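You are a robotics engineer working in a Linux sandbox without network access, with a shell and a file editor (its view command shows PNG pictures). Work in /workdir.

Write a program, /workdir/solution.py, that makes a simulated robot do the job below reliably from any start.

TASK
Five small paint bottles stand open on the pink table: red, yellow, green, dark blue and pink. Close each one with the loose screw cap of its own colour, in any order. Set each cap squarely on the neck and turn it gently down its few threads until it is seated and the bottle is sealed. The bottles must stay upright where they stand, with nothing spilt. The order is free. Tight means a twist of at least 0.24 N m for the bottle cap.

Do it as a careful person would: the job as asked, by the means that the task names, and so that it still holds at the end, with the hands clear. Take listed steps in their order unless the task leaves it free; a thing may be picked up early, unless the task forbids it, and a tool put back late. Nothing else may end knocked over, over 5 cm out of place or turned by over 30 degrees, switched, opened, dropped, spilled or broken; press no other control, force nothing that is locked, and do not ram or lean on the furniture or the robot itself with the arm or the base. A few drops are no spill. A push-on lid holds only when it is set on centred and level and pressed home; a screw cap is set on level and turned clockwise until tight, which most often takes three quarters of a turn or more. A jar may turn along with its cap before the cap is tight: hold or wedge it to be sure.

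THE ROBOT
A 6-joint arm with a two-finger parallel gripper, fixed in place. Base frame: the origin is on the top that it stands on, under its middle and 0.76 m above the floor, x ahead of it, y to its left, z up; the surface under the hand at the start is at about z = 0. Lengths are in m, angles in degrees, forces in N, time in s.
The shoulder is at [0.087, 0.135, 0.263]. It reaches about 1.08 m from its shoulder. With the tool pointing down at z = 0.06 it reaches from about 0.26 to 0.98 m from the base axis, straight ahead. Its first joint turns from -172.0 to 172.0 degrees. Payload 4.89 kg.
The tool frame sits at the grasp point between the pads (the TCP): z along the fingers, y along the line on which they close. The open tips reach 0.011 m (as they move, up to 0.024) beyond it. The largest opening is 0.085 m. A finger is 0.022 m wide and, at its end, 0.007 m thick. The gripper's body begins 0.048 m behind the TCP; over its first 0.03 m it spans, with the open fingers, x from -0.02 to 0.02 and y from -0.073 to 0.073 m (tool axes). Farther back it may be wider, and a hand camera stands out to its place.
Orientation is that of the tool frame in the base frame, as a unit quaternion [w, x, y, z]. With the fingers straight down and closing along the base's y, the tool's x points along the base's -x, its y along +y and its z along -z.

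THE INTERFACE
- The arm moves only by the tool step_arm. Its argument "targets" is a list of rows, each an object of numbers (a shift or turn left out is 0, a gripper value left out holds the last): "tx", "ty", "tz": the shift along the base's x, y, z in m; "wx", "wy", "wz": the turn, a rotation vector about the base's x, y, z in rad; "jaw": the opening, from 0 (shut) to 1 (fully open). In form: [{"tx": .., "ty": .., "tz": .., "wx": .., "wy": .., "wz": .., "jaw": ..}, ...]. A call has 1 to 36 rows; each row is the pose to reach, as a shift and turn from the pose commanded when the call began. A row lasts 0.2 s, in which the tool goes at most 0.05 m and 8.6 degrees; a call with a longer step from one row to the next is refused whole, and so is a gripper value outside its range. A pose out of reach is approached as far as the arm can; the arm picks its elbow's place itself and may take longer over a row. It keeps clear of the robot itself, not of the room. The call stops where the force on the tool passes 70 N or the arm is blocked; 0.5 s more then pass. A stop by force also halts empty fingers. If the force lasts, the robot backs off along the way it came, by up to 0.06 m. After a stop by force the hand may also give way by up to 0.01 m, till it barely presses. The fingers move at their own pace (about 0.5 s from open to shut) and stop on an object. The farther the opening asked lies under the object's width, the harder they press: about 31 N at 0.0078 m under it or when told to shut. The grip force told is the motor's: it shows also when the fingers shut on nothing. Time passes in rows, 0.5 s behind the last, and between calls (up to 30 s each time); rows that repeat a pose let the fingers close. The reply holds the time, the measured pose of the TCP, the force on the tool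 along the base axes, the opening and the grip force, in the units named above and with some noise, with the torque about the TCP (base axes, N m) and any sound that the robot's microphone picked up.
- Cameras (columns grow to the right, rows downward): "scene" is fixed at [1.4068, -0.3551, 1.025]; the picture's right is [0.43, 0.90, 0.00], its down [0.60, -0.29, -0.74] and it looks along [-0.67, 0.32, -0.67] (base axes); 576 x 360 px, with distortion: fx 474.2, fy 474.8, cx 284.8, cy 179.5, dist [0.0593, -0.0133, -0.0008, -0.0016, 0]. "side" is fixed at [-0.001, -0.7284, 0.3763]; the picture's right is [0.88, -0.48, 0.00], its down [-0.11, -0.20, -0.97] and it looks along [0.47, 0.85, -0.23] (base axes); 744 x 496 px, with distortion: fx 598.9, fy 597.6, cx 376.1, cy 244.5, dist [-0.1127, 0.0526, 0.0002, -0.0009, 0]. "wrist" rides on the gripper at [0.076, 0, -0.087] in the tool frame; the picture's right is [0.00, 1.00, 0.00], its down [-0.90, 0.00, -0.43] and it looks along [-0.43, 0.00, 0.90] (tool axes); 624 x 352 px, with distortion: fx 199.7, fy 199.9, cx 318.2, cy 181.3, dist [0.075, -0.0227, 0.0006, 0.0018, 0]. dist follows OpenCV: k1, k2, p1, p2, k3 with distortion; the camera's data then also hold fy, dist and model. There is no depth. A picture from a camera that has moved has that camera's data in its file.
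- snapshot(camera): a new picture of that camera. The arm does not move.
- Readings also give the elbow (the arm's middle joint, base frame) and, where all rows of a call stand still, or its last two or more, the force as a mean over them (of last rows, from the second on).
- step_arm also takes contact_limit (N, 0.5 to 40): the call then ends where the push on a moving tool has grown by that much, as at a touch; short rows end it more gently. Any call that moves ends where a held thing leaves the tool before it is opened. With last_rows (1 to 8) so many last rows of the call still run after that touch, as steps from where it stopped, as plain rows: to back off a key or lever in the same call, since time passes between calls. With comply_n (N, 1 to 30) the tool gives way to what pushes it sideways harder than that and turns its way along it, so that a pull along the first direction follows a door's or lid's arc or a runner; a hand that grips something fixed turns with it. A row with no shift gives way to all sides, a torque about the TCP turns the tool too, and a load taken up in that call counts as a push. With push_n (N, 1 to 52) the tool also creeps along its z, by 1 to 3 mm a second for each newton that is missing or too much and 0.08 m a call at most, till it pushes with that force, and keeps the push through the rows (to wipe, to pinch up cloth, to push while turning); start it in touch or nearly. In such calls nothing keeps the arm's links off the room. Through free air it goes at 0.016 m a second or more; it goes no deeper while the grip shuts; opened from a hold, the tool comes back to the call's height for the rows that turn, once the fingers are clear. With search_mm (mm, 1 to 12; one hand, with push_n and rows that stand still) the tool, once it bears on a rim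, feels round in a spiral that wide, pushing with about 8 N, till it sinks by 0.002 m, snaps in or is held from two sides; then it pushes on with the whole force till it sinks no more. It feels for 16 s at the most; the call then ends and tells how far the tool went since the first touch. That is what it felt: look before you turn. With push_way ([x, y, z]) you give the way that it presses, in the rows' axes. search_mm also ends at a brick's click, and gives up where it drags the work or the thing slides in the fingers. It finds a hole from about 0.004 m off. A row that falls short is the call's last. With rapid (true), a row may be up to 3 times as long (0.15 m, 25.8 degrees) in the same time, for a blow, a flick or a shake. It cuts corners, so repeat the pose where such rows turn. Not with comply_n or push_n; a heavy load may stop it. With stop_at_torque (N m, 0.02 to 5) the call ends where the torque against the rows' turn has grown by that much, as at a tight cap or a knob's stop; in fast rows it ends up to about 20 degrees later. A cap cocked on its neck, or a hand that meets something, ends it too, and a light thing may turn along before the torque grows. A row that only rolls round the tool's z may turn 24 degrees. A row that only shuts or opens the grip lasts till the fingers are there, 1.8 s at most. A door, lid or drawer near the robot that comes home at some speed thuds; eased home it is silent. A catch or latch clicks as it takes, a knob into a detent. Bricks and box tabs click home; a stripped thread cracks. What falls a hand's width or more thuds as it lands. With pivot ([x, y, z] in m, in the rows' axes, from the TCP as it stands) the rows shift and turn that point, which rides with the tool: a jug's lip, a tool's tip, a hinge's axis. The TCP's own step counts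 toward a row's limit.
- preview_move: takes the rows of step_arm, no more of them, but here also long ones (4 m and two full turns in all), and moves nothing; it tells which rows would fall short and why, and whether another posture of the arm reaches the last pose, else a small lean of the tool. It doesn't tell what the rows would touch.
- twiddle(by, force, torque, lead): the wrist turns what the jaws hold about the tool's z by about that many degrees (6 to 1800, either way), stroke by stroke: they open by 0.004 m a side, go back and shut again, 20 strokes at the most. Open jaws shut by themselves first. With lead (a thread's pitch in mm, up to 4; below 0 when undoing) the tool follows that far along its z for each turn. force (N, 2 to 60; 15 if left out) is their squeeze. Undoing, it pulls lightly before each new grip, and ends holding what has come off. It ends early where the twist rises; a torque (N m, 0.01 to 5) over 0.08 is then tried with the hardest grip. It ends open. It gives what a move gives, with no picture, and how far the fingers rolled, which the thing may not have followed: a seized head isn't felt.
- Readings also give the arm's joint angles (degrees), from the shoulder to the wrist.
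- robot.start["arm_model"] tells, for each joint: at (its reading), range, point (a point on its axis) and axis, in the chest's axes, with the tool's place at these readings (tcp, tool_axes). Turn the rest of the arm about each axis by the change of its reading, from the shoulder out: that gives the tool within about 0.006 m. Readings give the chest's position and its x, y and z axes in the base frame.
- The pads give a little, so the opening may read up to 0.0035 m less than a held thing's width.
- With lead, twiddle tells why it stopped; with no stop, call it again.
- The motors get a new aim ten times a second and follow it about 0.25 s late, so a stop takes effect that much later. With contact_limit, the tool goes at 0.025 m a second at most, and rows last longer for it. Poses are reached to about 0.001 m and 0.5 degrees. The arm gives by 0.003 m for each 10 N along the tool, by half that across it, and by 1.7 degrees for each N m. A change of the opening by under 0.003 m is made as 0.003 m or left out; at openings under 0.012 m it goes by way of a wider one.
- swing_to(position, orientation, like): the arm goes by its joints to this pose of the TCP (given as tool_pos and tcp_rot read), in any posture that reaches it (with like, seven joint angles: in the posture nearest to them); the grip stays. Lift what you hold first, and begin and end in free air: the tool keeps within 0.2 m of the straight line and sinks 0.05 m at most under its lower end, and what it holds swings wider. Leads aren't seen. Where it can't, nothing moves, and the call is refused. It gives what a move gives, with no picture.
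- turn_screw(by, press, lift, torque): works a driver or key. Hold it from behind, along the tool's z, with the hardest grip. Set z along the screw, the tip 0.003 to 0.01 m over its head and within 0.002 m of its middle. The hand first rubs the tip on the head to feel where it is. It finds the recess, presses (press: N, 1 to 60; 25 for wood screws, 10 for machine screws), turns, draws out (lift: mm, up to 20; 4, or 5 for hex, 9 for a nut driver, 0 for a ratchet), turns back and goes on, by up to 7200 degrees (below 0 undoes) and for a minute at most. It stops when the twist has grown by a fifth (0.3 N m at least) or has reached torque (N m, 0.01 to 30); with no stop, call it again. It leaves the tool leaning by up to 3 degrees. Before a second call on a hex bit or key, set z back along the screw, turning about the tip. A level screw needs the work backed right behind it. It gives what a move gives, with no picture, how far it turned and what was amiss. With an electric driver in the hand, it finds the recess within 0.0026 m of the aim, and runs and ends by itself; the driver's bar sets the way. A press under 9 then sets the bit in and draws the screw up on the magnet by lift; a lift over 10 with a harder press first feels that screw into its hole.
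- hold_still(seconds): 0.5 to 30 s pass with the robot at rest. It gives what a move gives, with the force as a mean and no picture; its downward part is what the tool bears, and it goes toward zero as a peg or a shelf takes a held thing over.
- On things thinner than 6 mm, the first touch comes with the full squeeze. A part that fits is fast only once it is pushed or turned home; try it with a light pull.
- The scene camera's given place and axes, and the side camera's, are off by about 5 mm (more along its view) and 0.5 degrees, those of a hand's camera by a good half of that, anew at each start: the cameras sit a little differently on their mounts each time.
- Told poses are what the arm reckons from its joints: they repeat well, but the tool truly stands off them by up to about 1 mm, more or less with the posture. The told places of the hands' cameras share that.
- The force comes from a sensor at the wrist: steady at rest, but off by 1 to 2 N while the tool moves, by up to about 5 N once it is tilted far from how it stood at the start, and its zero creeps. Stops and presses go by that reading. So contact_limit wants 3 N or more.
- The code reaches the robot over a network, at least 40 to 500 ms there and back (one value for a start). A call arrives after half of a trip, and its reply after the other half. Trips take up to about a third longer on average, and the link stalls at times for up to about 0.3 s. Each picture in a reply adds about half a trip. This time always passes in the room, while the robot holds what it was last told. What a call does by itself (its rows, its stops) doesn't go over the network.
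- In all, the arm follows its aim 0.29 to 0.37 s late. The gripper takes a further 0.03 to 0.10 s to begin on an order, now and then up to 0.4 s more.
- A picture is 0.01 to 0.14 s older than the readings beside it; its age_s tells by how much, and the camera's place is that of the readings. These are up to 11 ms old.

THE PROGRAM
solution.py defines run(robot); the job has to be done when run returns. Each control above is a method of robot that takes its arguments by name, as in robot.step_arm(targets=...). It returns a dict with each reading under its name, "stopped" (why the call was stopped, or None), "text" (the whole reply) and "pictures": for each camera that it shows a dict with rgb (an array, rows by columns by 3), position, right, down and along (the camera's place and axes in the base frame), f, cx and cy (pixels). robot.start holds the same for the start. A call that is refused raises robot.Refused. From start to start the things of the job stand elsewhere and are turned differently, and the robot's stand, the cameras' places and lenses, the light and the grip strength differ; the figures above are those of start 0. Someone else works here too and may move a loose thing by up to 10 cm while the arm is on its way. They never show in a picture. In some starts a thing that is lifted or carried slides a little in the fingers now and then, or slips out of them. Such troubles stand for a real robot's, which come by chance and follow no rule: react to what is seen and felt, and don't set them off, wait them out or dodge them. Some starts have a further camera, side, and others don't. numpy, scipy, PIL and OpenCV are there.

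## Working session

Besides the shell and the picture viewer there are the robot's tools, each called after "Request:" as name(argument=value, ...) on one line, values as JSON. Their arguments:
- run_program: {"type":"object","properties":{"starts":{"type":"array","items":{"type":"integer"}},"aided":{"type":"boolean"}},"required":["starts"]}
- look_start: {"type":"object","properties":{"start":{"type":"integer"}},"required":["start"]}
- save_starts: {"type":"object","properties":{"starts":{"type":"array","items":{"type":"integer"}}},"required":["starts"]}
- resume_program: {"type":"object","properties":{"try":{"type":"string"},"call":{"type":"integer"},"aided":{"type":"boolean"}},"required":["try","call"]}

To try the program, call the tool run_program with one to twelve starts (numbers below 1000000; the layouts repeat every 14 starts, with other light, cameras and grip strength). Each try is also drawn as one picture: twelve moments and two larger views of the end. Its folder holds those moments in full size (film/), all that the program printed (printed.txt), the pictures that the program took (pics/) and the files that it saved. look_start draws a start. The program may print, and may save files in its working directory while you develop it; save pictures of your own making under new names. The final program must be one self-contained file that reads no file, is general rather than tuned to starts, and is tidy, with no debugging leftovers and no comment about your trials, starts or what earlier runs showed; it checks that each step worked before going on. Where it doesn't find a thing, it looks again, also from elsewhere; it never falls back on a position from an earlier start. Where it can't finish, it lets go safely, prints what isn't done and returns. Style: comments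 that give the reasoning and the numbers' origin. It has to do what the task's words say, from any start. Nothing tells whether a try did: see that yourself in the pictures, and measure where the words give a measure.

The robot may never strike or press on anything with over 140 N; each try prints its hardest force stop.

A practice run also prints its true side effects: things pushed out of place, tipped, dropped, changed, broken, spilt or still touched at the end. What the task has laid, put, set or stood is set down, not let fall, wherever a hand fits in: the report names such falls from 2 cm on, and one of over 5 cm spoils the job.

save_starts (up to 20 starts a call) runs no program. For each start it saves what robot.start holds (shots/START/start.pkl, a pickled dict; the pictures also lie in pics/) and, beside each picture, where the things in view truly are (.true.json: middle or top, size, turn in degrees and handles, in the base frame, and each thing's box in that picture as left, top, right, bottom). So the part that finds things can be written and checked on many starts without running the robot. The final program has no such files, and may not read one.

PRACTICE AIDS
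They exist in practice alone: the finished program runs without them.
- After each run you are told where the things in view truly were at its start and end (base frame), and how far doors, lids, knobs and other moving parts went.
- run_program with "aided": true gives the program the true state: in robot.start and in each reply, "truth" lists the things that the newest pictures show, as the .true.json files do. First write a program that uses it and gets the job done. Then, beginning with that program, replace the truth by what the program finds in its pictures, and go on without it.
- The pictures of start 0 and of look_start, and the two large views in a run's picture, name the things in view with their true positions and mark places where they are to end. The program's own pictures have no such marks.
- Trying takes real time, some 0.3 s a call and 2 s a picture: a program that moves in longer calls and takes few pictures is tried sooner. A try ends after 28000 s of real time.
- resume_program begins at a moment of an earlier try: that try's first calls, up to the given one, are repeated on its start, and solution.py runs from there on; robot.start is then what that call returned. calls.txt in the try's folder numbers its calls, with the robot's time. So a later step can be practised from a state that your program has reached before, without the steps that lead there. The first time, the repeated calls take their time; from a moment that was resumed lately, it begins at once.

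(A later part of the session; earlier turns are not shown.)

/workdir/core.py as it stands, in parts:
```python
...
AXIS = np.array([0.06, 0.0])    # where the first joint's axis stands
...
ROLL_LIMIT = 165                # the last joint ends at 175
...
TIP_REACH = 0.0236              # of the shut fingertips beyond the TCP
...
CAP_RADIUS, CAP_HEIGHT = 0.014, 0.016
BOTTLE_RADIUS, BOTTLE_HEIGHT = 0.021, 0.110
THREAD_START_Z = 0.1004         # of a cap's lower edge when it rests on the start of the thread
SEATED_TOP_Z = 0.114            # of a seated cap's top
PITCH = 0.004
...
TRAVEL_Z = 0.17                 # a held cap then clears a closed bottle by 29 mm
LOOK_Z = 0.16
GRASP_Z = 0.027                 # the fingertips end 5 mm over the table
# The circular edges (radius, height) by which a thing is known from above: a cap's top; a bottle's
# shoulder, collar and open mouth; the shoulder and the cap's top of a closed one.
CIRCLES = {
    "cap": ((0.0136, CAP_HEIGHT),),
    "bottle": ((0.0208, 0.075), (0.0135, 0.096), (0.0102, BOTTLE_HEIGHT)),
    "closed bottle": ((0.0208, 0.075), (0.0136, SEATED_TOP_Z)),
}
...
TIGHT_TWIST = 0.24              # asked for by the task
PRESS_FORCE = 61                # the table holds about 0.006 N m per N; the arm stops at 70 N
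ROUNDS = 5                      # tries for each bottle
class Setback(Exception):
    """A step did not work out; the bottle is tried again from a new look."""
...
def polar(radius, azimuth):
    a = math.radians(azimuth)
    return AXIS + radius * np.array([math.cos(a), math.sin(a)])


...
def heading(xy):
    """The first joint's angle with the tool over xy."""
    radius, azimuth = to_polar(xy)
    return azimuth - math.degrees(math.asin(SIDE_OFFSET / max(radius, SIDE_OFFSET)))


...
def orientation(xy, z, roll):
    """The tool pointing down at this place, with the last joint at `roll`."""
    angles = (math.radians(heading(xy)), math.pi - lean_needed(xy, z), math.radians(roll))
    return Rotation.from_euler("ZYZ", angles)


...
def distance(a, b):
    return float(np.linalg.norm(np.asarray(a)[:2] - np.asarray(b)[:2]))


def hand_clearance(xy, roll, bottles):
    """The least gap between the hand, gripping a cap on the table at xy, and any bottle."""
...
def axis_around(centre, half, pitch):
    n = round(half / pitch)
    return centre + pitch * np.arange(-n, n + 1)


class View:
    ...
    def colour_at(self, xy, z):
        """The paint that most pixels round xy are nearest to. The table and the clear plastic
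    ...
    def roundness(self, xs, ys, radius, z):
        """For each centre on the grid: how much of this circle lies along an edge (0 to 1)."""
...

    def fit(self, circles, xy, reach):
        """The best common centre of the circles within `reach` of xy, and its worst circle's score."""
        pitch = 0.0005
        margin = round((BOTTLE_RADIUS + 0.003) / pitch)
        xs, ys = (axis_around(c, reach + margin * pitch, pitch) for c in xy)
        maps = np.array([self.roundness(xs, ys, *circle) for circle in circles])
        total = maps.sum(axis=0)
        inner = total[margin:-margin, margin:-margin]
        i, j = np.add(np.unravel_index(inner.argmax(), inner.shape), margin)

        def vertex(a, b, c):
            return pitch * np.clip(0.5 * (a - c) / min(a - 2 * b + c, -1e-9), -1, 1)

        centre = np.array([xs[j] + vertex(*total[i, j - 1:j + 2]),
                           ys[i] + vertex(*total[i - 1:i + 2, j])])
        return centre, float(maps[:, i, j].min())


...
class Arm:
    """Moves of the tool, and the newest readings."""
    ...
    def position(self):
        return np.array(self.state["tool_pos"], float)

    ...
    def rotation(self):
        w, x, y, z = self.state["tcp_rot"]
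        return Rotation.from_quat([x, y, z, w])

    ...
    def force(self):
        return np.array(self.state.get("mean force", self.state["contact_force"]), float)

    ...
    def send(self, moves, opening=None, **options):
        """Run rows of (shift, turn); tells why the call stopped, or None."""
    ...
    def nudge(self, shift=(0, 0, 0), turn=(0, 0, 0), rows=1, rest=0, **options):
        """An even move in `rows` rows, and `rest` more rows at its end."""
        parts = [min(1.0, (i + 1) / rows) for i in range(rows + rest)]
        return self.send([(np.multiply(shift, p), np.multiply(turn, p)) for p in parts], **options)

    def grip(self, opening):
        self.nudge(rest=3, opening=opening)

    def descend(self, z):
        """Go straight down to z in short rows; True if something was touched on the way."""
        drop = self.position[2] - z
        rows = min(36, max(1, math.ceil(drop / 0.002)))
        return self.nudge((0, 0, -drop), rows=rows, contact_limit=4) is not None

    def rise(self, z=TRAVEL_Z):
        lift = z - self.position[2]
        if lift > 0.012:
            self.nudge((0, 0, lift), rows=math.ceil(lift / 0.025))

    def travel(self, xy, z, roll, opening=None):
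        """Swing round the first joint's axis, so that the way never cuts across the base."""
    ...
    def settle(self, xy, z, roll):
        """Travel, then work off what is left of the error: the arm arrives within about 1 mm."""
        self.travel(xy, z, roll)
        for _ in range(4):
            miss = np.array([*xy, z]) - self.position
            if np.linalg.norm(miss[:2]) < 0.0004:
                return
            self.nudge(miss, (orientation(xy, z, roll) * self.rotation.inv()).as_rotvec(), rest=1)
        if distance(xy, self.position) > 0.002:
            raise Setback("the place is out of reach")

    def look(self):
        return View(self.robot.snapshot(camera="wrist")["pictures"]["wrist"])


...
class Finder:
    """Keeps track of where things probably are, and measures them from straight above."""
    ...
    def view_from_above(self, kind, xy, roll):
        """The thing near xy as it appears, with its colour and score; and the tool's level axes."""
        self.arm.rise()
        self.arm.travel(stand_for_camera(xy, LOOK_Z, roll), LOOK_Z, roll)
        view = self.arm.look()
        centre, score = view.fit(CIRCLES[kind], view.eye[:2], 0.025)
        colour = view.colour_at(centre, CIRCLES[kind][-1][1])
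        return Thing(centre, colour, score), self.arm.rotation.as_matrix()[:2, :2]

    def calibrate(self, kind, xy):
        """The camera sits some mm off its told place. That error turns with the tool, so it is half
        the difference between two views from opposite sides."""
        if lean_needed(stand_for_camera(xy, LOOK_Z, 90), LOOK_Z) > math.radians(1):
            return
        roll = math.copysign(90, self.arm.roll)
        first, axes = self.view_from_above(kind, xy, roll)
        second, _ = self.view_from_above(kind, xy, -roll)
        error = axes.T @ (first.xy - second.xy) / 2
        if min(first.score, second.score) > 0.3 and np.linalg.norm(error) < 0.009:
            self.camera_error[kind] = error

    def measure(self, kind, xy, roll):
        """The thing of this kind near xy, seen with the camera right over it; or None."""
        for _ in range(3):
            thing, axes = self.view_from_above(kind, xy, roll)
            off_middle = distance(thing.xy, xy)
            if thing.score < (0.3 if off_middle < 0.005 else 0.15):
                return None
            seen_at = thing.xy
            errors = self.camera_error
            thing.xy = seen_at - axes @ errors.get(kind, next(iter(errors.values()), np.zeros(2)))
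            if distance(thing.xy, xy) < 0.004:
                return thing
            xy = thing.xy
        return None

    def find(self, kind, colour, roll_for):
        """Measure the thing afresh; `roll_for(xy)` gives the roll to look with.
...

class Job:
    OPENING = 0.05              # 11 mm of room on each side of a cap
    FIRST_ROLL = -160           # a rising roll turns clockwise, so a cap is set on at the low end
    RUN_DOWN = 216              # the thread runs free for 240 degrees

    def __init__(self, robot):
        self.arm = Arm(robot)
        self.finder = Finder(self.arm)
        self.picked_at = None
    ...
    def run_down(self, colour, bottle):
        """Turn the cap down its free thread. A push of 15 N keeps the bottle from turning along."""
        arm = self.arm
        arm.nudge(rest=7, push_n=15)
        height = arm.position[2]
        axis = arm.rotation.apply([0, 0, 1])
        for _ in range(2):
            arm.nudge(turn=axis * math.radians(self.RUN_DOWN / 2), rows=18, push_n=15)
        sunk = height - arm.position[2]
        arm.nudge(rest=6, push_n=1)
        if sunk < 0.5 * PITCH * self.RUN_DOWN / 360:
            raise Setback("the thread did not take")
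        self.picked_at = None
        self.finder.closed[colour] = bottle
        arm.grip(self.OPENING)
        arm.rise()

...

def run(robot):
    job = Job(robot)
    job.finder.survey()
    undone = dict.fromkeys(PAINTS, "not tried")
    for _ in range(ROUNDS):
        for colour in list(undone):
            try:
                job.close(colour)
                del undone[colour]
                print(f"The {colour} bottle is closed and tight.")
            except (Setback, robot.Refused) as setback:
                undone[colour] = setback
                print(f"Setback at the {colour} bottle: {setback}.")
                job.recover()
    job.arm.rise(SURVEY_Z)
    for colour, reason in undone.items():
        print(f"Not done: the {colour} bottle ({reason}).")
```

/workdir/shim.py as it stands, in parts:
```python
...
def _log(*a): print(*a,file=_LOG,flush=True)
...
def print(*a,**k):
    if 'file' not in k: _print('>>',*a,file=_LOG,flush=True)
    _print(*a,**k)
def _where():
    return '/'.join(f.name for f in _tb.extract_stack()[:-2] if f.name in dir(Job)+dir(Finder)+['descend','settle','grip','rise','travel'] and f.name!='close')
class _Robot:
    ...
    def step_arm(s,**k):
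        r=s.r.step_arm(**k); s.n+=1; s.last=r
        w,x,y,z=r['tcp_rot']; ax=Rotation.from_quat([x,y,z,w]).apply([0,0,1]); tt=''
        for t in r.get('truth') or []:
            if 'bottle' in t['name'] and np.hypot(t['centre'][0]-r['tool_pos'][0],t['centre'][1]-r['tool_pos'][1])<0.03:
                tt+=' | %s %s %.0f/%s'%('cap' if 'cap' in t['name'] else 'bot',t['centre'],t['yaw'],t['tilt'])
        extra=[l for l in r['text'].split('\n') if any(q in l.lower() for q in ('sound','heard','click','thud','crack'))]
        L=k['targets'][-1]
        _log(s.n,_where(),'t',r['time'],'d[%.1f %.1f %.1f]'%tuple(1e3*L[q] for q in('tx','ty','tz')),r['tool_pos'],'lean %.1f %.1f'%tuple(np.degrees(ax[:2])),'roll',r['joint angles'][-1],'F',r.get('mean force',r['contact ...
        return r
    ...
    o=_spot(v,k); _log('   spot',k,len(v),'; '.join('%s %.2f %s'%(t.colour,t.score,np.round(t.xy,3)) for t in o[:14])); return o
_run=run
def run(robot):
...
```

Request:
resume_program(try="011_start42", call=296, aided=true)

```text
start 42: the program ran to its end; ended at 781 s after 127 calls; force stops 1, the hardest at 84 N; side effects: red bottle/cap on the floor; green bottle/cap is still touched; picture: runs/012_start42/film.png
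truly, at the start (base frame, m): bottle of green watercolour middle [0.665, -0.165, 0.055], turned -72.0 degrees; bottle of red watercolour middle [0.516, -0.028, 0.055], turned -11.0 degrees; bottle of yellow watercolour middle [0.619, -0.016, 0.055], turned 68.0 degrees; bottle of dark blue watercolour middle [0.317, -0.125, 0.055], turned -22.0 degrees; bottle of pink watercolour middle [0.868, 0.156, 0.055], turned -159.0 degrees; spare paper cup middle [0.516, 0.41, 0.029], turned 65.0 degrees; blank scalloped card middle [0.632, 0.352, 0.001], turned -155.0 degrees; needle guard middle [0.677, 0.257, 0.005], turned -42.0 degrees; lab beaker middle [0.605, 0.499, 0.048], turned 75.0 degrees; yellow-hub syringe middle [0.703, 0.286, 0.005], turned -42.0 degrees; cup of pink water middle [0.474, 0.495, 0.029], turned -127.0 degrees; cup of green water middle [0.396, 0.453, 0.029], turned -174.0 degrees; yellow-hub syringe plunger middle [0.741, 0.328, 0.007], slid to 0.0255 (shut 0.0, open 0.053); green-hub syringe middle [0.725, 0.257, 0.005], turned -49.0 degrees; bottle cap middle [0.369, 0.55, 0.106], turned 41.0 degrees; green-hub syringe plunger middle [0.749, 0.277, 0.006], slid to -0.0 (shut 0.0, open 0.053)
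truly, at the end (base frame, m): bottle of green watercolour middle [0.665, -0.165, 0.055], turned -72.0 degrees; bottle of red watercolour middle [0.516, -0.037, 0.055], turned -71.0 degrees; bottle of yellow watercolour middle [0.621, -0.018, 0.055], turned 20.0 degrees; bottle of dark blue watercolour middle [0.317, -0.126, 0.055], turned -23.0 degrees; bottle of pink watercolour middle [0.868, 0.156, 0.055], turned -159.0 degrees; bottle cap middle [0.668, -0.164, 0.123], turned 30.0 degrees; bottle cap middle [0.621, -0.018, 0.106], turned -104.0 degrees; bottle cap middle [0.834, 0.085, 0.008], turned 45.0 degrees; bottle cap middle [0.317, -0.126, 0.106], turned -165.0 degrees; scalloped card middle [0.405, 0.111, 0.001], turned 20.0 degrees; needle guard middle [0.677, 0.257, 0.005], turned -42.0 degrees
truly, parts that move: yellow-hub syringe plunger slides from 0 (shut) to 53 (open) mm: 25.5 at the start, 25.5 to 25.5 on the way, 25.5 at the end; green-hub syringe plunger slides from 0 (shut) to 53 (open) mm: -0 at the start, -0 to -0 on the way, -0 at the end; blue-hub syringe plunger slides from 0 (shut) to 53 (open) mm: 30.6 at the start, 30.6 to 30.6 on the way, 30.6 at the end; turntable plate turns from 0 (shut) to 360 (open) degrees: -0 at the start, -0 to -0 on the way, -0 at the end
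 (-2.2 -1.3 X -0.1 [-0.5  1. ]) (-0.6 -2.5 X 0.1 [-0.5  1. ]) ( 0.5 -1.5 X 0.0 [-0.5  1. ]) ( 0.8 -1.6 X 0.0 [-0.5  1. ]) ( 2.1 -1.6 X 0.0 [-0.5  1. ])
 (-2.3 -0.9 X 0.0 [-0.5  1. ]) (-1.3 -1.4 X 0.0 [-0.5  1. ]) ( 0.1 -0.8 X -0.1 [-0.5  1. ]) ( 1.0 -1.5 X -0.1 [-0.5  1. ]) ( 2.5 -1.2 X 0.0 [-0.5  1. ])
 (-1.7 -0.1 X 0.2 [-0.5  1. ]) (-1.3 -0.4 X -1.2 [-0.5  1. ]) (-0.1  0.2 o -4.2 [-0.5  1. ]) ( 1.0  0.3 X -1.5 [-0.5  1. ]) ( 2.1 -0.2 X -1.3 [-0.5  1. ])
 (-1.7  0.5 X -1.6 [-0.5  1. ]) (-0.8  1.0 X -1.4 [-0.5  0. ]) (-0.8  0.7 o -4.3 [-0.5  1. ]) ( 0.0  0.8 o -3.6 [-0.5  1. ]) ( 1.7  1.0 X -1.4 [-0.5  0. ])
 (-1.7  1.5 X -1.5 [-0.5  1. ]) (-0.6  1.8 X -1.3 [-0.5  1. ]) ( 0.4  1.4 X -1.3 [-0.5  1. ]) ( 0.8  2.2 X -1.4 [-0.5  0. ]) ( 2.9  2.2 X -1.3 [-0.5  1. ])
```

```bash
cd /workdir; cat core.py shim.py > solution.py; cat >> solution.py <<'E'
def _run(robot):
    arm=Arm(robot)
    for k in range(12):
        s=[]
        for i in range(6):
            r=arm.nudge(rows=1); s.append(arm.state['contact_force'][2])
            if r: print(arm.state['text']); return
        arm.nudge(rest=7); print(s,arm.force,arm.state['stopped'])
        if arm.state['stopped']: print(arm.state['text']); return
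        arm.nudge((-0.0002,0.0001,-0.001),rows=2,rest=1)
        if arm.state['stopped']: print(arm.state['text']); return
E
echo
```

```text
(no output)
```

Request:
resume_program(try="011_start42", call=110, aided=true)

```text
start 42: the program ran to its end; ended at 302 s after 56 calls; force stops 1, the hardest at 73 N; side effects: navy bottle/cap is still touched; picture: runs/013_start42/film.png
truly, at the start (base frame, m): bottle of green watercolour middle [0.665, -0.165, 0.055], turned -72.0 degrees; bottle of red watercolour middle [0.516, -0.028, 0.055], turned -11.0 degrees; bottle of yellow watercolour middle [0.619, -0.016, 0.055], turned 68.0 degrees; bottle of dark blue watercolour middle [0.317, -0.125, 0.055], turned -22.0 degrees; bottle of pink watercolour middle [0.868, 0.156, 0.055], turned -159.0 degrees; spare paper cup middle [0.516, 0.41, 0.029], turned 65.0 degrees; blank scalloped card middle [0.632, 0.352, 0.001], turned -155.0 degrees; needle guard middle [0.677, 0.257, 0.005], turned -42.0 degrees; lab beaker middle [0.605, 0.499, 0.048], turned 75.0 degrees; yellow-hub syringe middle [0.703, 0.286, 0.005], turned -42.0 degrees; cup of pink water middle [0.474, 0.495, 0.029], turned -127.0 degrees; cup of green water middle [0.396, 0.453, 0.029], turned -174.0 degrees; yellow-hub syringe plunger middle [0.741, 0.328, 0.007], slid to 0.0255 (shut 0.0, open 0.053); green-hub syringe middle [0.725, 0.257, 0.005], turned -49.0 degrees; bottle cap middle [0.369, 0.55, 0.106], turned 41.0 degrees; green-hub syringe plunger middle [0.749, 0.277, 0.006], slid to -0.0 (shut 0.0, open 0.053)
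truly, at the end (base frame, m): bottle of green watercolour middle [0.665, -0.165, 0.055], turned -72.0 degrees; bottle of red watercolour middle [0.516, -0.028, 0.055], turned -11.0 degrees; bottle of yellow watercolour middle [0.619, -0.016, 0.055], turned 68.0 degrees; bottle of dark blue watercolour middle [0.317, -0.127, 0.055], turned -23.0 degrees; bottle of pink watercolour middle [0.868, 0.156, 0.055], turned -159.0 degrees; bottle cap middle [0.317, -0.127, 0.106], turned -165.0 degrees; innermost cup of the lying stack middle [0.26, -0.002, 0.03], turned -13.0 degrees; stacked paper cup middle [0.261, 0.003, 0.029], turned 175.0 degrees; blue-hub syringe middle [0.227, -0.199, 0.005], turned 149.0 degrees; stacked paper cup middle [0.262, 0.009, 0.028], turned 154.0 degrees; stacked paper cup middle [0.263, 0.014, 0.027], turned -20.0 degrees; stacked paper cup middle [0.264, 0.02, 0.027], turned -5.0 degrees; stacked paper cup middle [0.265, 0.025, 0.026], turned -159.0 degrees; stacked paper cup middle [0.266, 0.03, 0.025], turned 169.0 degrees; cocktail stick middle [0.156, -0.157, 0.001], turned 145.0 degrees; blue-hub syringe plunger middle [0.195, -0.253, 0.007], slid to 0.0306 (shut 0.0, open 0.053)
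truly, parts that move: yellow-hub syringe plunger slides from 0 (shut) to 53 (open) mm: 25.5 at the start, 25.5 to 25.5 on the way, 25.5 at the end; green-hub syringe plunger slides from 0 (shut) to 53 (open) mm: -0 at the start, -0 to -0 on the way, -0 at the end; blue-hub syringe plunger slides from 0 (shut) to 53 (open) mm: 30.6 at the start, 30.6 to 30.6 on the way, 30.6 at the end; turntable plate turns from 0 (shut) to 360 (open) degrees: -0 at the start, -0 to -0 on the way, -0 at the end
[53.4, 53.5, 53.5, 53.2, 53.5, 53.2] [ 1.05 -0.17 53.36] None
[56.1, 56.0, 56.2, 56.2, 56.1, 56.2] [ 0.53  0.61 56.21] None
[59.1, 59.5, 59.5, 59.0, 59.4, 59.0] [ 0.16  1.23 59.34] None
[61.9, 61.7, 61.9, 62.0, 61.9, 61.8] [ 2.2   0.51 61.9 ] None
[65.4, 64.9, 65.1, 65.1, 64.9, 64.8] [ 1.94  0.98 64.98] None
[68.1, 68.0, 68.2, 68.0, 68.0, 68.1] [ 1.58  1.35 68.07] None
[71.1, 71.3, 71.1, 71.0, 70.9, 71.1] [ 1.24  1.75 71.13] None
time: 301.9
tool_pos: [0.3169, -0.1279, 0.1378]
tcp_rot: [-0.001, 0.799, -0.601, 0.005]
contact_force: [-0.8, 1.2, 4.9]
ft_torque: [-0.02, -0.02, 0.0]
gripper_width: 0.0
finger_force: 26.1
joint angles: [-54.5, -14.6, 0.0, 153.4, 139.4, 89.7, -160.6]
elbow: [0.0042, 0.0909, 0.6741]
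joints allow a turn about the tool's z of: [330.0, -10.0]
chest position: [-0.0, -0.0002, 0.2629]
chest axes: [[1.0, -0.0001, 0.0], [0.0001, 1.0, 0.0], [0.0, 0.0, 1.0]]
stops so far: 1, the hardest at 73 N
stopped in row 3: the force on the tool passed its limit at 73 N (the readings are from after the stop); the commanded pose is now the measured one
```

```bash
cd /workdir; cat core.py shim.py > solution.py; cat >> solution.py <<'E'
def _run(robot):
    arm=Arm(robot); rng=np.random.default_rng(0)
    def press(goal):
        for i in range(30):
            f=arm.force
            if abs(f[2]-goal)<2: return
            dz=np.clip((goal-f[2])*0.0003,-0.003,0.003)
            arm.nudge((-0.2*dz+0.0002*f[0],0.2*dz+0.0002*f[1],-dz),rows=3,rest=2)
            if arm.state['stopped']: print('stop in press',f,arm.state['stopped'][:70])
    for goal in (54,61):
      for mode in ('shift','turn','roll'):
        press(goal); out=[]
        for k in range(5):
            a=rng.uniform(0,6.28); u=np.array([np.cos(a),np.sin(a),0])
            for sg in (1,-1):
                f=arm.force
                if mode=='shift': r=arm.nudge(sg*0.0008*u,rows=3,rest=3)
                elif mode=='turn': r=arm.nudge(turn=sg*0.005*u,rows=3,rest=3)
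                else: r=arm.nudge(turn=(0,0,-0.03),rows=2,rest=2)
                out.append('%.0f'%arm.force[2] if not r else 'STOP(%s %s %s)'%((sg*u).round(1),f.round(1),r[11:16]+r[58:64]))
                if r: press(goal)
        print(goal,mode,*out)
E
echo
```

```text
(no output)
```

Request:
resume_program(try="011_start42", call=110, aided=true)

```text
start 42: the program ran to its end; ended at 348 s after 61 calls; force stops 0; side effects: navy bottle/cap is still touched; picture: runs/014_start42/film.png
truly, at the start (base frame, m): bottle of green watercolour middle [0.665, -0.165, 0.055], turned -72.0 degrees; bottle of red watercolour middle [0.516, -0.028, 0.055], turned -11.0 degrees; bottle of yellow watercolour middle [0.619, -0.016, 0.055], turned 68.0 degrees; bottle of dark blue watercolour middle [0.317, -0.125, 0.055], turned -22.0 degrees; bottle of pink watercolour middle [0.868, 0.156, 0.055], turned -159.0 degrees; spare paper cup middle [0.516, 0.41, 0.029], turned 65.0 degrees; blank scalloped card middle [0.632, 0.352, 0.001], turned -155.0 degrees; needle guard middle [0.677, 0.257, 0.005], turned -42.0 degrees; lab beaker middle [0.605, 0.499, 0.048], turned 75.0 degrees; yellow-hub syringe middle [0.703, 0.286, 0.005], turned -42.0 degrees; cup of pink water middle [0.474, 0.495, 0.029], turned -127.0 degrees; cup of green water middle [0.396, 0.453, 0.029], turned -174.0 degrees; yellow-hub syringe plunger middle [0.741, 0.328, 0.007], slid to 0.0255 (shut 0.0, open 0.053); green-hub syringe middle [0.725, 0.257, 0.005], turned -49.0 degrees; bottle cap middle [0.369, 0.55, 0.106], turned 41.0 degrees; green-hub syringe plunger middle [0.749, 0.277, 0.006], slid to -0.0 (shut 0.0, open 0.053)
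truly, at the end (base frame, m): bottle of green watercolour middle [0.665, -0.165, 0.055], turned -72.0 degrees; bottle of red watercolour middle [0.516, -0.028, 0.055], turned -11.0 degrees; bottle of yellow watercolour middle [0.619, -0.016, 0.055], turned 68.0 degrees; bottle of dark blue watercolour middle [0.317, -0.126, 0.055], turned -24.0 degrees; bottle of pink watercolour middle [0.868, 0.156, 0.055], turned -159.0 degrees; bottle cap middle [0.317, -0.126, 0.106], turned 161.0 degrees; innermost cup of the lying stack middle [0.26, -0.002, 0.03], turned -13.0 degrees; stacked paper cup middle [0.261, 0.003, 0.029], turned 175.0 degrees; blue-hub syringe middle [0.227, -0.199, 0.005], turned 149.0 degrees; stacked paper cup middle [0.262, 0.009, 0.028], turned 154.0 degrees; stacked paper cup middle [0.263, 0.014, 0.027], turned -20.0 degrees; stacked paper cup middle [0.264, 0.02, 0.027], turned -5.0 degrees; stacked paper cup middle [0.265, 0.025, 0.026], turned -159.0 degrees; stacked paper cup middle [0.266, 0.03, 0.025], turned 169.0 degrees; cocktail stick middle [0.156, -0.157, 0.001], turned 145.0 degrees; blue-hub syringe plunger middle [0.195, -0.253, 0.007], slid to 0.0306 (shut 0.0, open 0.053)
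truly, parts that move: yellow-hub syringe plunger slides from 0 (shut) to 53 (open) mm: 25.5 at the start, 25.5 to 25.5 on the way, 25.5 at the end; green-hub syringe plunger slides from 0 (shut) to 53 (open) mm: -0 at the start, -0 to -0 on the way, -0 at the end; blue-hub syringe plunger slides from 0 (shut) to 53 (open) mm: 30.6 at the start, 30.6 to 30.6 on the way, 30.6 at the end
54 shift 54 53 53 53 53 53 53 53 53 53
54 turn 53 53 54 53 53 53 53 53 53 53
54 roll 53 53 53 54 53 53 53 53 53 54
61 shift 60 60 60 60 59 59 59 60 59 60
61 turn 59 59 59 59 60 60 60 60 60 60
61 roll 60 60 60 59 59 60 58 56 59 59
```

```bash
cd /workdir; python3 - <<'E'
s=open('core.py').read()
def rep(a,b):
    global s
    assert s.count(a)==1,(s.count(a),a); s=s.replace(a,b)
rep('''"bottle": ((0.0208, 0.075), (0.0135, 0.096), (0.0102, BOTTLE_HEIGHT)),''','''"bottle": ((0.0208, 0.075), (0.0102, BOTTLE_HEIGHT)),''')
rep("# shoulder, collar and open mouth;","# shoulder and open mouth;")
rep("PRESS_FORCE = 61 ","PRESS_FORCE = 57 ")
rep('''    def fit(self, circles, xy, reach):''','''    def roundness_at(self, xy, radius, z):
        xs, ys = (axis_around(c, radius + 0.003, 0.0005) for c in xy)
        return float(self.roundness(xs, ys, radius, z)[len(ys) // 2, len(xs) // 2])

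    def fit(self, circles, xy, reach):''')
rep('''        colour = view.colour_at(centre, CIRCLES[kind][-1][1])
''','''        if kind == "closed bottle" and view.roundness_at(centre, *CIRCLES["bottle"][-1]) > 0.3:
            score = 0.0             # the mouth is still to be seen
        colour = view.colour_at(centre, CIRCLES[kind][-1][1])
''')
rep("if min(first.score, second.score) > 0.3 and","if min(first.score, second.score) > 0.25 and")
rep("(0.3 if off_middle < 0.005 else 0.15)","(0.25 if off_middle < 0.008 else 0.15)")
rep('''            seen_at = thing.xy
            errors = self.camera_error
            thing.xy = seen_at - axes @''','''            errors = self.camera_error
            thing.xy -= axes @''')
rep('''        for _ in range(4):
            miss = np.array([*xy, z]) - self.position
            if np.linalg.norm(miss[:2]) < 0.0004:
                return
            self.nudge(miss, (orientation(xy, z, roll) * self.rotation.inv()).as_rotvec(), rest=1)
''','''        for _ in range(2):
            if distance(xy, self.position) > 0.0006:
                self.nudge(np.array([*xy, z]) - self.position, rest=1)
''')
a=s.index('class Job:'); b=s.index('def run(robot):')
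s=s[:a]+'''class HeldCap:
    """A cap in the fingers, taken while it stood at xy on the table."""

    def __init__(self, arm, xy):
        self.arm, self.xy, self.roll = arm, xy, arm.roll
        # The middle of its lower edge in the tool frame; the fingers have centred it along y.
        self.foot = arm.rotation.inv().apply(np.array([*xy, 0]) - arm.position) * (1, 0, 1)
        # Where the camera, with its errors, sees that point.
        seen, score = arm.look().fit(((0.0136, CAP_HEIGHT), (0.0136, 0.0)), xy, 0.009)
        self.seen_foot = arm.rotation.inv().apply(np.array([*seen, 0]) - arm.position)

    def slide(self):
        """How far the cap has slid up the fingers since it was taken."""
        if not self.arm.holds_cap:
            raise Setback("the cap slipped out")
        view = self.arm.look()
        slides = np.arange(-0.008, 0.018, 0.0005)
        scores = []
        for slide in slides:
            foot = self.arm.position + self.arm.rotation.apply(self.seen_foot - (0, 0, slide))
            scores.append(view.roundness_at(foot[:2], 0.0136, foot[2])
                          + view.roundness_at(foot[:2], 0.0136, foot[2] + CAP_HEIGHT))
        return slides[np.argmax(scores)]


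class Job:
    OPENING = 0.05              # 11 mm of room on each side of a cap
    FIRST_ROLL = -160           # a rising roll turns clockwise, so a cap is set on at the low end
    RUN_DOWN = 228              # the thread runs free for 240 degrees

    def __init__(self, robot):
        self.arm = Arm(robot)
        self.finder = Finder(self.arm)
        self.held = None

    def close(self, colour):
        if colour not in self.finder.closed:
            self.find_bottle(colour)
            self.pick_cap(colour)
            bottle = self.find_bottle(colour)
            self.set_on(bottle)
            self.run_down()
            self.finder.closed[colour] = bottle
            self.let_go()
        self.tighten(self.find_closed(colour))
        self.find_closed(colour)

    def find_bottle(self, colour):
        return self.finder.find("bottle", colour, lambda xy: self.FIRST_ROLL)

    def find_closed(self, colour):
        thing = self.finder.measure("closed bottle", self.finder.closed[colour], self.FIRST_ROLL)
        if thing is None or thing.colour != colour:
            raise Setback("the bottle is not seen standing with its cap on")
        self.finder.closed[colour] = thing.xy
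        return thing.xy

    def grasp_roll(self, xy):
        """The roll that keeps the hand farthest from the bottles; of equal ones, the lowest."""
        bottles = self.finder.bottles(xy)
        return max(range(self.FIRST_ROLL, ROLL_LIMIT, 5),
                   key=lambda roll: round(hand_clearance(xy, roll, bottles), 3))

    def pick_cap(self, colour):
        arm = self.arm
        arm.grip(self.OPENING)
        xy = self.finder.find("cap", colour, self.grasp_roll)
        roll = self.grasp_roll(xy)
        if hand_clearance(xy, roll, self.finder.bottles(xy)) < 0.003:
            raise Setback("there is no room for the hand at the cap")
        arm.travel(xy, LOOK_Z, roll)
        if arm.descend(GRASP_Z + 0.02):
            raise Setback("something is in the way to the cap")
        arm.settle(xy, GRASP_Z + 0.02, roll)
        if arm.descend(GRASP_Z):
            raise Setback("the fingers came down on something")
        arm.grip(0.0)
        if not arm.holds_cap:
            raise Setback("the cap was missed")
        self.held = HeldCap(arm, xy)
        arm.rise()
        if not arm.holds_cap:
            raise Setback("the cap slipped out")

    def set_on(self, bottle):
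        """Lower the cap over the neck, down to the start of the thread.

        The cap clears the neck by only 0.7 mm, about the arm's own scatter, and feeling round on
        the rim would tip so light a bottle. So the cap is lifted again whenever it meets the rim,
        and is tried at the likeliest place that the touches so far have not ruled out.
        """
        arm, cap = self.arm, self.held
        xy = bottle - orientation(bottle, LOOK_Z, self.FIRST_ROLL).apply(cap.foot)[:2]
        arm.travel(xy, LOOK_Z, self.FIRST_ROLL)
        slide = cap.slide()
        on_rim = BOTTLE_HEIGHT + cap.foot[2]        # the TCP's height there, without a slide
        arm.settle(xy, on_rim - slide + 0.005, self.FIRST_ROLL)
        places = xy + np.dstack(np.meshgrid(*[axis_around(0.0, 0.003, 0.0002)] * 2))
        chance = np.exp(-0.5 * (np.linalg.norm(places - xy, axis=2) / 0.0009) ** 2)
        aim, drift = xy, np.zeros(2)
        for _ in range(20):
            if slide > 0.008:       # the fingertips would meet the bottle's shoulder
                raise Setback("the cap has slid too far up the fingers")
            if not arm.descend(on_rim - slide - NECK_LENGTH - 0.005):
                raise Setback("no bottle was felt under the cap")
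            if arm.position[2] < on_rim - slide - NECK_LENGTH / 2:
                slide = cap.slide()     # a new slide would feel the same
                if abs(arm.position[2] - (on_rim - slide - NECK_LENGTH)) < 0.003:
                    return
            landed = arm.position[:2]
            drift += 0.5 * (landed - aim)
            chance *= 1 - 0.9 * np.exp(-(np.linalg.norm(places - landed, axis=2) / 0.0007) ** 4)
            aim = places.reshape(-1, 2)[ndimage.gaussian_filter(chance, 2.5).argmax()]
            lift = max(on_rim - slide - arm.position[2], 0) + 0.004
            across = (*(aim - drift - landed), lift)
            arm.send([(shift, (0, 0, 0)) for shift in ((0, 0, lift), (0, 0, lift), across, across)])
        raise Setback("the cap did not slip over the neck")

    def run_down(self):
        """Turn the cap down its free thread. A push of 15 N keeps the bottle from turning along."""
        arm = self.arm
        axis = arm.rotation.apply([0, 0, 1])
        arm.nudge(rest=7, push_n=15)
        height = arm.position[2]
        try:
            for part in (1, 2, 3):
                if arm.nudge(turn=axis * math.radians(self.RUN_DOWN / 3), rows=13, push_n=15):
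                    raise Setback("the turn of the cap was cut short")
                lead = PITCH * self.RUN_DOWN / 360 * part / 3
                if not 0.6 * lead - 0.0005 < height - arm.position[2] < lead + 0.004:
                    raise Setback("the cap does not follow the thread")
        finally:
            arm.nudge(rest=6, push_n=1)

    def let_go(self):
        self.arm.grip(self.OPENING)
        self.held = None
        self.arm.rise()

    def tighten(self, bottle):
        """Press on the cap's top with the shut fingertips, and turn until the cap is tight."""
        arm = self.arm
        on_top = SEATED_TOP_Z + TIP_REACH
        xy = bottle - orientation(bottle, on_top + 0.008, self.FIRST_ROLL).apply([0, 0, TIP_REACH])[:2]
        arm.grip(0.0)
        arm.travel(xy, LOOK_Z, self.FIRST_ROLL)
        arm.settle(xy, on_top + 0.008, self.FIRST_ROLL)
        press = Press(arm)
        if not arm.descend(on_top - 0.005) or abs(arm.position[2] - on_top) > 0.003:
            raise Setback("the cap's top is not at a seated cap's height")
        twists = []
        try:
            for _ in range(16):
                if press.step(roll=0) > PRESS_FORCE - 2.5:
                    break
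            while len(twists) < 40:
                press.step(roll=4)
                twists.append(press.twist)
                if (len(twists) >= 2 and min(twists[-2:]) > 0.31
                        or len(twists) >= 5 and np.mean(twists[-5:]) > 0.26):
                    break
        finally:
            press.release()
        arm.rise()
        if np.mean(twists[-2:]) < TIGHT_TWIST:
            raise Setback("the cap did not get tight")

    def recover(self):
        """Get back up to free air; a cap that is still in the fingers is set down where it lay."""
        arm = self.arm
        arm.rise()
        if self.held and arm.holds_cap:
            arm.travel(self.held.xy, TRAVEL_Z, self.held.roll)
            arm.descend(GRASP_Z + 0.02) or arm.descend(GRASP_Z - 0.012)
            self.let_go()
        self.held = None


class Press:
    """A hard, straight push with the tool, made in small steps from where it stands in free air.

    The arm gives under it by 0.35 to 0.6 mm a newton, and would creep outward by about 0.23 of
    that. A bottle tips at a side force of a fifth of the push, so each step also takes out side
    force and lean.
    """

    def __init__(self, arm):
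        self.arm = arm
        twists = []
        for _ in range(3):
            arm.nudge(rest=2)
            twists.append(arm.twist)
        self.zero_twist, self.zero_force = np.mean(twists), arm.force
        self.place, self.axis = arm.position[:2], arm.rotation.apply([0, 0, 1])
        self.shifted, self.tilted = np.zeros(3), np.zeros(3)

    @property
    def twist(self):
        return self.arm.twist - self.zero_twist

    def step(self, roll):
        """Get nearer to PRESS_FORCE and turn clockwise by `roll`; gives the push."""
        arm = self.arm
        force = arm.force - self.zero_force
        deeper = np.clip(0.0003 * (PRESS_FORCE - force[2]), -0.002, 0.004)
        outward = polar(1, heading(self.place)) - AXIS
        across = 0.6 * (self.place - arm.position[:2] + 0.0003 * force[:2]) - 0.23 * deeper * outward
        shift = np.array([*across, -deeper])
        tilt = 0.6 * np.cross(arm.rotation.apply([0, 0, 1]), self.axis)
        self.shifted += shift
        self.tilted += tilt
        # Rolling about the axis as commanded, not as it stands, keeps the tilt's direction.
        spin = Rotation.from_rotvec(self.tilted).apply(self.axis) * math.radians(roll)
        if arm.nudge(shift, tilt + spin, rows=2 if roll else 4, rest=0 if roll else 2):
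            self.shifted, self.tilted = np.zeros(3), np.zeros(3)    # a stop ends the push itself
            raise Setback("the press on the cap was cut short")
        return arm.force[2] - self.zero_force[2]

    def release(self):
        self.arm.nudge(-self.shifted, -self.tilted, rows=8, rest=1)


'''+s[b:]
rep("THREAD_START_Z = 0.1004         # of a cap's lower edge when it rests on the start of the thread","NECK_LENGTH = 0.0095            # how far a cap drops over the neck before it rests on the thread")
open('core.py','w').write(s)
s=open('shim.py').read()
s=s.replace("_run=run","""_slide=HeldCap.slide
def _slide2(s):
    o=_slide(s); r=s.arm.state; c=[t['centre'] for t in r.get('truth') or [] if t['name']=='bottle cap' and np.linalg.norm(np.array(t['centre'])-r['tool_pos'])<0.04]
    _log('   slide %.1f'%(1e3*o),'true',np.round(1e3*(s.arm.rotation.inv().apply(np.array(c[0])-r['tool_pos'])+(0,0,0.008)-s.foot),1) if c else None); return o
HeldCap.slide=_slide2
_run=run""").replace("dir(Job)+dir(Finder)+","dir(Job)+dir(Finder)+['step','release']+").replace("f.name!='close'","f.name not in ('close','__init__','view_from_above','find')").replace("(r['stopped'] or '')[:70]","('TOUCH' if 'changed by as much' in (r['stopped'] or '') else (r['stopped'] or '')[:90])")
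open('shim.py','w').write(s)
E
cat > summ.py <<'E'
import re,sys,glob
for f in sorted(glob.glob('/workdir/runs/%s*/log.txt'%sys.argv[1])):
    print('==',f.split('/')[-2]); out=[]; pre=''
    for l in open(f):
        m=re.match(r'(\d+) (\S*) t (\S+) d\[(.*?)\] (\[.*?\]).*roll (\S+) F (\[.*?\]) T (\[.*?\]) w (\S+) (\S+)(.*)',l)
        if l.startswith('>>'): print(' '.join(out),'\n   ',l.strip()); out=[]
        elif l.startswith('   slide'): out.append('<'+re.sub(' +',' ',l[9:].strip())+'>')
        elif l.startswith('   spot cap'): out.append('SURVEY'+l.split()[2])
        elif l.startswith('   fit') and float(l.split(']')[1].split()[0])<0.35: out.append('fit!'+l.split(']')[1].split()[0])
        elif m:
            w=m[2]; p=eval(m[5]); F=eval(m[7]); T=eval(m[8]); y=re.findall(r'bot \[.*?\] (-?\d+)/(\d+)',l)
            if w=='pick_cap/grip' and float(m[9])<0.04: out.append('#%s grip%.0fN'%(m[1],float(m[10])))
            if w=='set_on/descend': out.append('tap%.1f'%(1e3*p[2]))
            if w=='run_down': out.append('r%.1f'%(1e3*p[2]))
            if w=='tighten/descend': out.append('#%s top%.1f'%(m[1],1e3*p[2])+('(%s)'%y[0][0] if y else ''))
            if w=='tighten/step' and float(m[6])>-158 and T[2]>0.1: out.append('%.0f'%(100*T[2]))
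            if w=='tighten/step': pre='%.0fN'%F[2]
            if w=='tighten/release': out.append(pre+('(%s)'%y[0][0] if y else ''))
            if y and int(y[0][1])>1: out.append('TILT%s@%s'%(y[0][1],m[1]))
            if 'stopped' in m[11] or 'heard' in m[11]: out.append('{#%s %s %s}'%(m[1],w,re.sub(r'\| (bot|cap) .*?/\d+','',m[11]).strip()))
    if out: print(' '.join(out))
E
cat core.py shim.py > solution.py; python3 -c "import core"
```

```text
(no output)
```

Request:
run_program(starts=[42,41,44,53], aided=true)

```text
start 42: the program ran to its end; ended at 853 s after 449 calls; force stops 0; side effects: none; picture: runs/015_start42/film.png
truly, at the start (base frame, m): bottle of green watercolour middle [0.665, -0.165, 0.055], turned -72.0 degrees; bottle of red watercolour middle [0.516, -0.028, 0.055], turned -11.0 degrees; bottle of yellow watercolour middle [0.619, -0.016, 0.055], turned 68.0 degrees; bottle of dark blue watercolour middle [0.317, -0.125, 0.055], turned -22.0 degrees; bottle of pink watercolour middle [0.868, 0.156, 0.055], turned -159.0 degrees; spare paper cup middle [0.516, 0.41, 0.029], turned 65.0 degrees; blank scalloped card middle [0.632, 0.352, 0.001], turned -155.0 degrees; needle guard middle [0.677, 0.257, 0.005], turned -42.0 degrees; lab beaker middle [0.605, 0.499, 0.048], turned 75.0 degrees; yellow-hub syringe middle [0.703, 0.286, 0.005], turned -42.0 degrees; cup of pink water middle [0.474, 0.495, 0.029], turned -127.0 degrees; cup of green water middle [0.396, 0.453, 0.029], turned -174.0 degrees; yellow-hub syringe plunger middle [0.741, 0.328, 0.007], slid to 0.0255 (shut 0.0, open 0.053); green-hub syringe middle [0.725, 0.257, 0.005], turned -49.0 degrees; bottle cap middle [0.369, 0.55, 0.106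], turned 41.0 degrees; green-hub syringe plunger middle [0.749, 0.277, 0.006], slid to -0.0 (shut 0.0, open 0.053)
truly, at the end (base frame, m): bottle of green watercolour middle [0.664, -0.165, 0.055], turned -80.0 degrees; bottle of red watercolour middle [0.518, -0.029, 0.055], turned -30.0 degrees; bottle of yellow watercolour middle [0.62, -0.018, 0.055], turned 45.0 degrees; bottle of dark blue watercolour middle [0.318, -0.127, 0.055], turned -30.0 degrees; bottle of pink watercolour middle [0.869, 0.154, 0.055], turned -165.0 degrees; bottle cap middle [0.869, 0.154, 0.106], turned -141.0 degrees; green-hub syringe middle [0.725, 0.257, 0.005], turned -49.0 degrees; green-hub syringe plunger middle [0.749, 0.277, 0.006], slid to -0.0 (shut 0.0, open 0.053); needle guard middle [0.677, 0.257, 0.005], turned -42.0 degrees; yellow-hub syringe middle [0.703, 0.286, 0.005], turned -42.0 degrees; bottle cap middle [0.62, -0.018, 0.106], turned -69.0 degrees; yellow-hub syringe plunger middle [0.741, 0.328, 0.007], slid to 0.0255 (shut 0.0, open 0.053); blank scalloped card middle [0.632, 0.352, 0.001], turned -155.0 degrees; sponge middle [0.834, 0.453, 0.016]; bottle cap middle [0.518, -0.029, 0.106], turned 134.0 degrees; bottle cap middle [0.664, -0.165, 0.106], turned 112.0 degrees
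truly, parts that move: yellow-hub syringe plunger slides from 0 (shut) to 53 (open) mm: 25.5 at the start, 25.5 to 25.5 on the way, 25.5 at the end; green-hub syringe plunger slides from 0 (shut) to 53 (open) mm: -0 at the start, -0 to -0 on the way, -0 at the end; blue-hub syringe plunger slides from 0 (shut) to 53 (open) mm: 30.6 at the start, 30.6 to 30.6 on the way, 30.6 at the end; turntable plate turns from 0 (shut) to 360 (open) degrees: -0 at the start, -0 to -0 on the way, -0 at the end
The dark blue bottle is closed and tight.
The red bottle is closed and tight.
The yellow bottle is closed and tight.
The green bottle is closed and tight.
The pink bottle is closed and tight.

start 41: the program ran to its end; ended at 711 s after 421 calls; force stops 0; side effects: none; picture: runs/015_start41/film.png
truly, at the start (base frame, m): bottle of green watercolour middle [0.852, 0.182, 0.055], turned -7.0 degrees; bottle of red watercolour middle [0.353, -0.29, 0.055], turned 22.0 degrees; bottle of yellow watercolour middle [0.537, -0.106, 0.055], turned 21.0 degrees; bottle of dark blue watercolour middle [0.261, -0.47, 0.055], turned 123.0 degrees; bottle of pink watercolour middle [0.975, 0.139, 0.055], turned 29.0 degrees; scalloped card middle [0.44, 0.075, 0.001], turned 20.0 degrees; stacked paper cup middle [0.302, -0.005, 0.025], turned 169.0 degrees; stacked paper cup middle [0.301, -0.01, 0.026], turned -159.0 degrees; stacked paper cup middle [0.3, -0.016, 0.027], turned -5.0 degrees; stacked paper cup middle [0.299, -0.021, 0.027], turned -20.0 degrees; stacked paper cup middle [0.298, -0.027, 0.028], turned 154.0 degrees; stacked paper cup middle [0.297, -0.032, 0.029], turned 175.0 degrees; innermost cup of the lying stack middle [0.296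, -0.037, 0.03], turned -13.0 degrees; cup of red water middle [0.244, 0.223, 0.029], turned 45.0 degrees; cup of yellow water middle [0.301, 0.293, 0.029], turned 92.0 degrees; cup of dark blue water middle [0.373, 0.348, 0.029], turned 139.0 degrees
truly, at the end (base frame, m): bottle of green watercolour middle [0.85, 0.182, 0.055], turned -17.0 degrees; bottle of red watercolour middle [0.351, -0.289, 0.055], turned 8.0 degrees; bottle of yellow watercolour middle [0.537, -0.104, 0.055], turned 12.0 degrees; bottle of dark blue watercolour middle [0.261, -0.466, 0.055], turned 114.0 degrees; bottle of pink watercolour middle [0.977, 0.139, 0.055], turned 21.0 degrees; bottle cap middle [0.85, 0.182, 0.106], turned 142.0 degrees; bottle cap middle [0.977, 0.139, 0.106], turned 133.0 degrees; green-hub syringe plunger middle [0.784, 0.242, 0.006], slid to -0.0 (shut 0.0, open 0.053); green-hub syringe middle [0.76, 0.221, 0.005], turned -49.0 degrees; yellow-hub syringe plunger middle [0.777, 0.293, 0.007], slid to 0.0255 (shut 0.0, open 0.053); yellow-hub syringe middle [0.738, 0.25, 0.005], turned -42.0 degrees; sponge middle [0.87, 0.417, 0.016]; blank scalloped card middle [0.667, 0.316, 0.001], turned -155.0 degrees
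truly, parts that move: blue-hub syringe plunger slides from 0 (shut) to 53 (open) mm: 30.6 at the start, 30.6 to 30.6 on the way, 30.6 at the end; turntable plate turns from 0 (shut) to 360 (open) degrees: -0 at the start, -0 to -0 on the way, -0 at the end; green-hub syringe plunger slides from 0 (shut) to 53 (open) mm: -0 at the start, -0 to -0 on the way, -0 at the end; yellow-hub syringe plunger slides from 0 (shut) to 53 (open) mm: 25.5 at the start, 25.5 to 25.5 on the way, 25.5 at the end
The dark blue bottle is closed and tight.
The red bottle is closed and tight.
The yellow bottle is closed and tight.
The green bottle is closed and tight.
The pink bottle is closed and tight.

start 44: the program ran to its end; ended at 860 s after 429 calls; force stops 0; side effects: none; picture: runs/015_start44/film.png
truly, at the start (base frame, m): bottle of green watercolour middle [0.644, 0.193, 0.055], turned 102.0 degrees; bottle of red watercolour middle [0.472, -0.197, 0.055], turned -179.0 degrees; bottle of yellow watercolour middle [0.598, -0.304, 0.055], turned 113.0 degrees; bottle of dark blue watercolour middle [0.548, -0.155, 0.055], turned 158.0 degrees; bottle of pink watercolour middle [0.747, 0.007, 0.055], turned -161.0 degrees; bottle cap middle [0.551, -0.269, 0.008], turned 45.0 degrees; bottle cap middle [0.658, -0.163, 0.008], turned 45.0 degrees; bottle cap middle [0.445, -0.375, 0.008], turned 45.0 degrees; bottle cap middle [0.764, -0.057, 0.008], turned 45.0 degrees; blue-hub syringe middle [0.262, -0.235, 0.005], turned 149.0 degrees; innermost cup of the lying stack middle [0.296, -0.037, 0.03], turned -13.0 degrees; stacked paper cup middle [0.297, -0.032, 0.029], turned 175.0 degrees
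truly, at the end (base frame, m): bottle of green watercolour middle [0.642, 0.195, 0.055], turned 94.0 degrees; bottle of red watercolour middle [0.472, -0.197, 0.055], turned -179.0 degrees; bottle of yellow watercolour middle [0.597, -0.304, 0.055], turned 103.0 degrees; bottle of dark blue watercolour middle [0.548, -0.151, 0.055], turned 150.0 degrees; bottle of pink watercolour middle [0.747, 0.007, 0.055], turned -161.0 degrees; bottle cap middle [0.874, 0.054, 0.008], turned 52.0 degrees; bottle cap middle [0.642, 0.195, 0.106], turned -172.0 degrees; green-hub syringe middle [0.76, 0.221, 0.005], turned -49.0 degrees; green-hub syringe plunger middle [0.784, 0.242, 0.006], slid to -0.0 (shut 0.0, open 0.053); needle guard middle [0.712, 0.221, 0.005], turned -42.0 degrees; yellow-hub syringe middle [0.738, 0.25, 0.005], turned -42.0 degrees; yellow-hub syringe plunger middle [0.777, 0.293, 0.007], slid to 0.0255 (shut 0.0, open 0.053); bottle cap middle [0.548, -0.151, 0.106], turned 162.0 degrees; blank scalloped card middle [0.667, 0.316, 0.001], turned -155.0 degrees; sponge middle [0.87, 0.417, 0.016]
truly, parts that move: blue-hub syringe plunger slides from 0 (shut) to 53 (open) mm: 30.6 at the start, 30.6 to 30.6 on the way, 30.6 at the end; turntable plate turns from 0 (shut) to 360 (open) degrees: -0 at the start, -0 to -0 on the way, -0 at the end; green-hub syringe plunger slides from 0 (shut) to 53 (open) mm: -0 at the start, -0 to -0 on the way, -0 at the end; yellow-hub syringe plunger slides from 0 (shut) to 53 (open) mm: 25.5 at the start, 25.5 to 25.5 on the way, 25.5 at the end
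The dark blue bottle is closed and tight.
Setback at the red bottle: there is no room for the hand at the cap.
The yellow bottle is closed and tight.
The green bottle is closed and tight.
Setback at the pink bottle: the cap has slid too far up the fingers.
Setback at the red bottle: there is no room for the hand at the cap.
Setback at the pink bottle: no bottle was felt under the cap.
Setback at the red bottle: there is no room for the hand at the cap.
Setback at the pink bottle: no bottle was felt under the cap.
Setback at the red bottle: there is no room for the hand at the cap.
Setback at the pink bottle: no bottle was felt under the cap.
Setback at the red bottle: there is no room for the hand at the cap.
Setback at the pink bottle: the cap has slid too far up the fingers.
Not done: the red bottle (there is no room for the hand at the cap).
Not done: the pink bottle (the cap has slid too far up the fingers).

start 53: the program ran to its end; ended at 793 s after 453 calls; force stops 0; side effects: pink bottle was pushed out of place; picture: runs/015_start53/film.png
truly, at the start (base frame, m): bottle of green watercolour middle [0.78, 0.165, 0.055], turned -141.0 degrees; bottle of red watercolour middle [0.605, -0.234, 0.055], turned -89.0 degrees; bottle of yellow watercolour middle [0.786, -0.059, 0.055], turned 77.0 degrees; bottle of dark blue watercolour middle [0.31, -0.479, 0.055], turned 155.0 degrees; bottle of pink watercolour middle [0.601, 0.138, 0.055], turned 6.0 degrees; bottle cap middle [0.516, -0.233, 0.008], turned 45.0 degrees; bottle cap middle [0.622, -0.127, 0.008], turned 45.0 degrees; bottle cap middle [0.41, -0.339, 0.008], turned 45.0 degrees; innermost cup of the lying stack middle [0.26, -0.002, 0.03], turned -13.0 degrees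; stacked paper cup middle [0.261, 0.003, 0.029], turned 175.0 degrees; stacked paper cup middle [0.262, 0.009, 0.028], turned 154.0 degrees; stacked paper cup middle [0.263, 0.014, 0.027], turned -20.0 degrees; blue-hub syringe middle [0.227, -0.2, 0.005], turned 149.0 degrees; stacked paper cup middle [0.264, 0.02, 0.027], turned -5.0 degrees; stacked paper cup middle [0.265, 0.025, 0.026], turned -159.0 degrees; stacked paper cup middle [0.266, 0.03, 0.025], turned 169.0 degrees
truly, at the end (base frame, m): bottle of green watercolour middle [0.779, 0.165, 0.055], turned -154.0 degrees; bottle of red watercolour middle [0.604, -0.231, 0.055], turned -102.0 degrees; bottle of yellow watercolour middle [0.784, -0.059, 0.055], turned 68.0 degrees; bottle of dark blue watercolour middle [0.311, -0.477, 0.055], turned 145.0 degrees; bottle of pink watercolour middle [0.833, 0.087, 0.055], turned -1.0 degrees; spare paper cup middle [0.516, 0.411, 0.029], turned 64.0 degrees; lab beaker middle [0.605, 0.498, 0.048], turned 75.0 degrees; bottle cap middle [0.369, 0.55, 0.106], turned 41.0 degrees; cup of pink water middle [0.474, 0.495, 0.029], turned -127.0 degrees; bottle cap middle [0.311, 0.502, 0.106], turned 33.0 degrees; cup of green water middle [0.396, 0.452, 0.029], turned -174.0 degrees; blank scalloped card middle [0.632, 0.352, 0.001], turned -155.0 degrees; bottle of azure watercolour middle [0.369, 0.55, 0.055], turned 41.0 degrees; cup of dark blue water middle [0.338, 0.383, 0.029], turned 139.0 degrees; bottle of violet watercolour middle [0.311, 0.502, 0.055], turned 33.0 degrees; teaspoon middle [0.548, 0.597, 0.007], turned 15.0 degrees
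truly, parts that move: blue-hub syringe plunger slides from 0 (shut) to 53 (open) mm: 30.6 at the start, 30.6 to 30.6 on the way, 30.6 at the end; turntable plate turns from 0 (shut) to 360 (open) degrees: -0 at the start, -0 to -0 on the way, -0 at the end; green-hub syringe plunger slides from 0 (shut) to 53 (open) mm: -0 at the start, -0 to -0 on the way, -0 at the end; yellow-hub syringe plunger slides from 0 (shut) to 53 (open) mm: 25.5 at the start, 25.5 to 25.5 on the way, 25.5 at the end
The dark blue bottle is closed and tight.
The red bottle is closed and tight.
The yellow bottle is closed and tight.
Setback at the green bottle: the fingers came down on something.
Setback at the pink bottle: the cap has slid too far up the fingers.
The green bottle is closed and tight.
Setback at the pink bottle: something is in the way to the cap.
Setback at the pink bottle: something is in the way to the cap.
Setback at the pink bottle: something is in the way to the cap.
Setback at the pink bottle: something is in the way to the cap.
Not done: the pink bottle (something is in the way to the cap).
```

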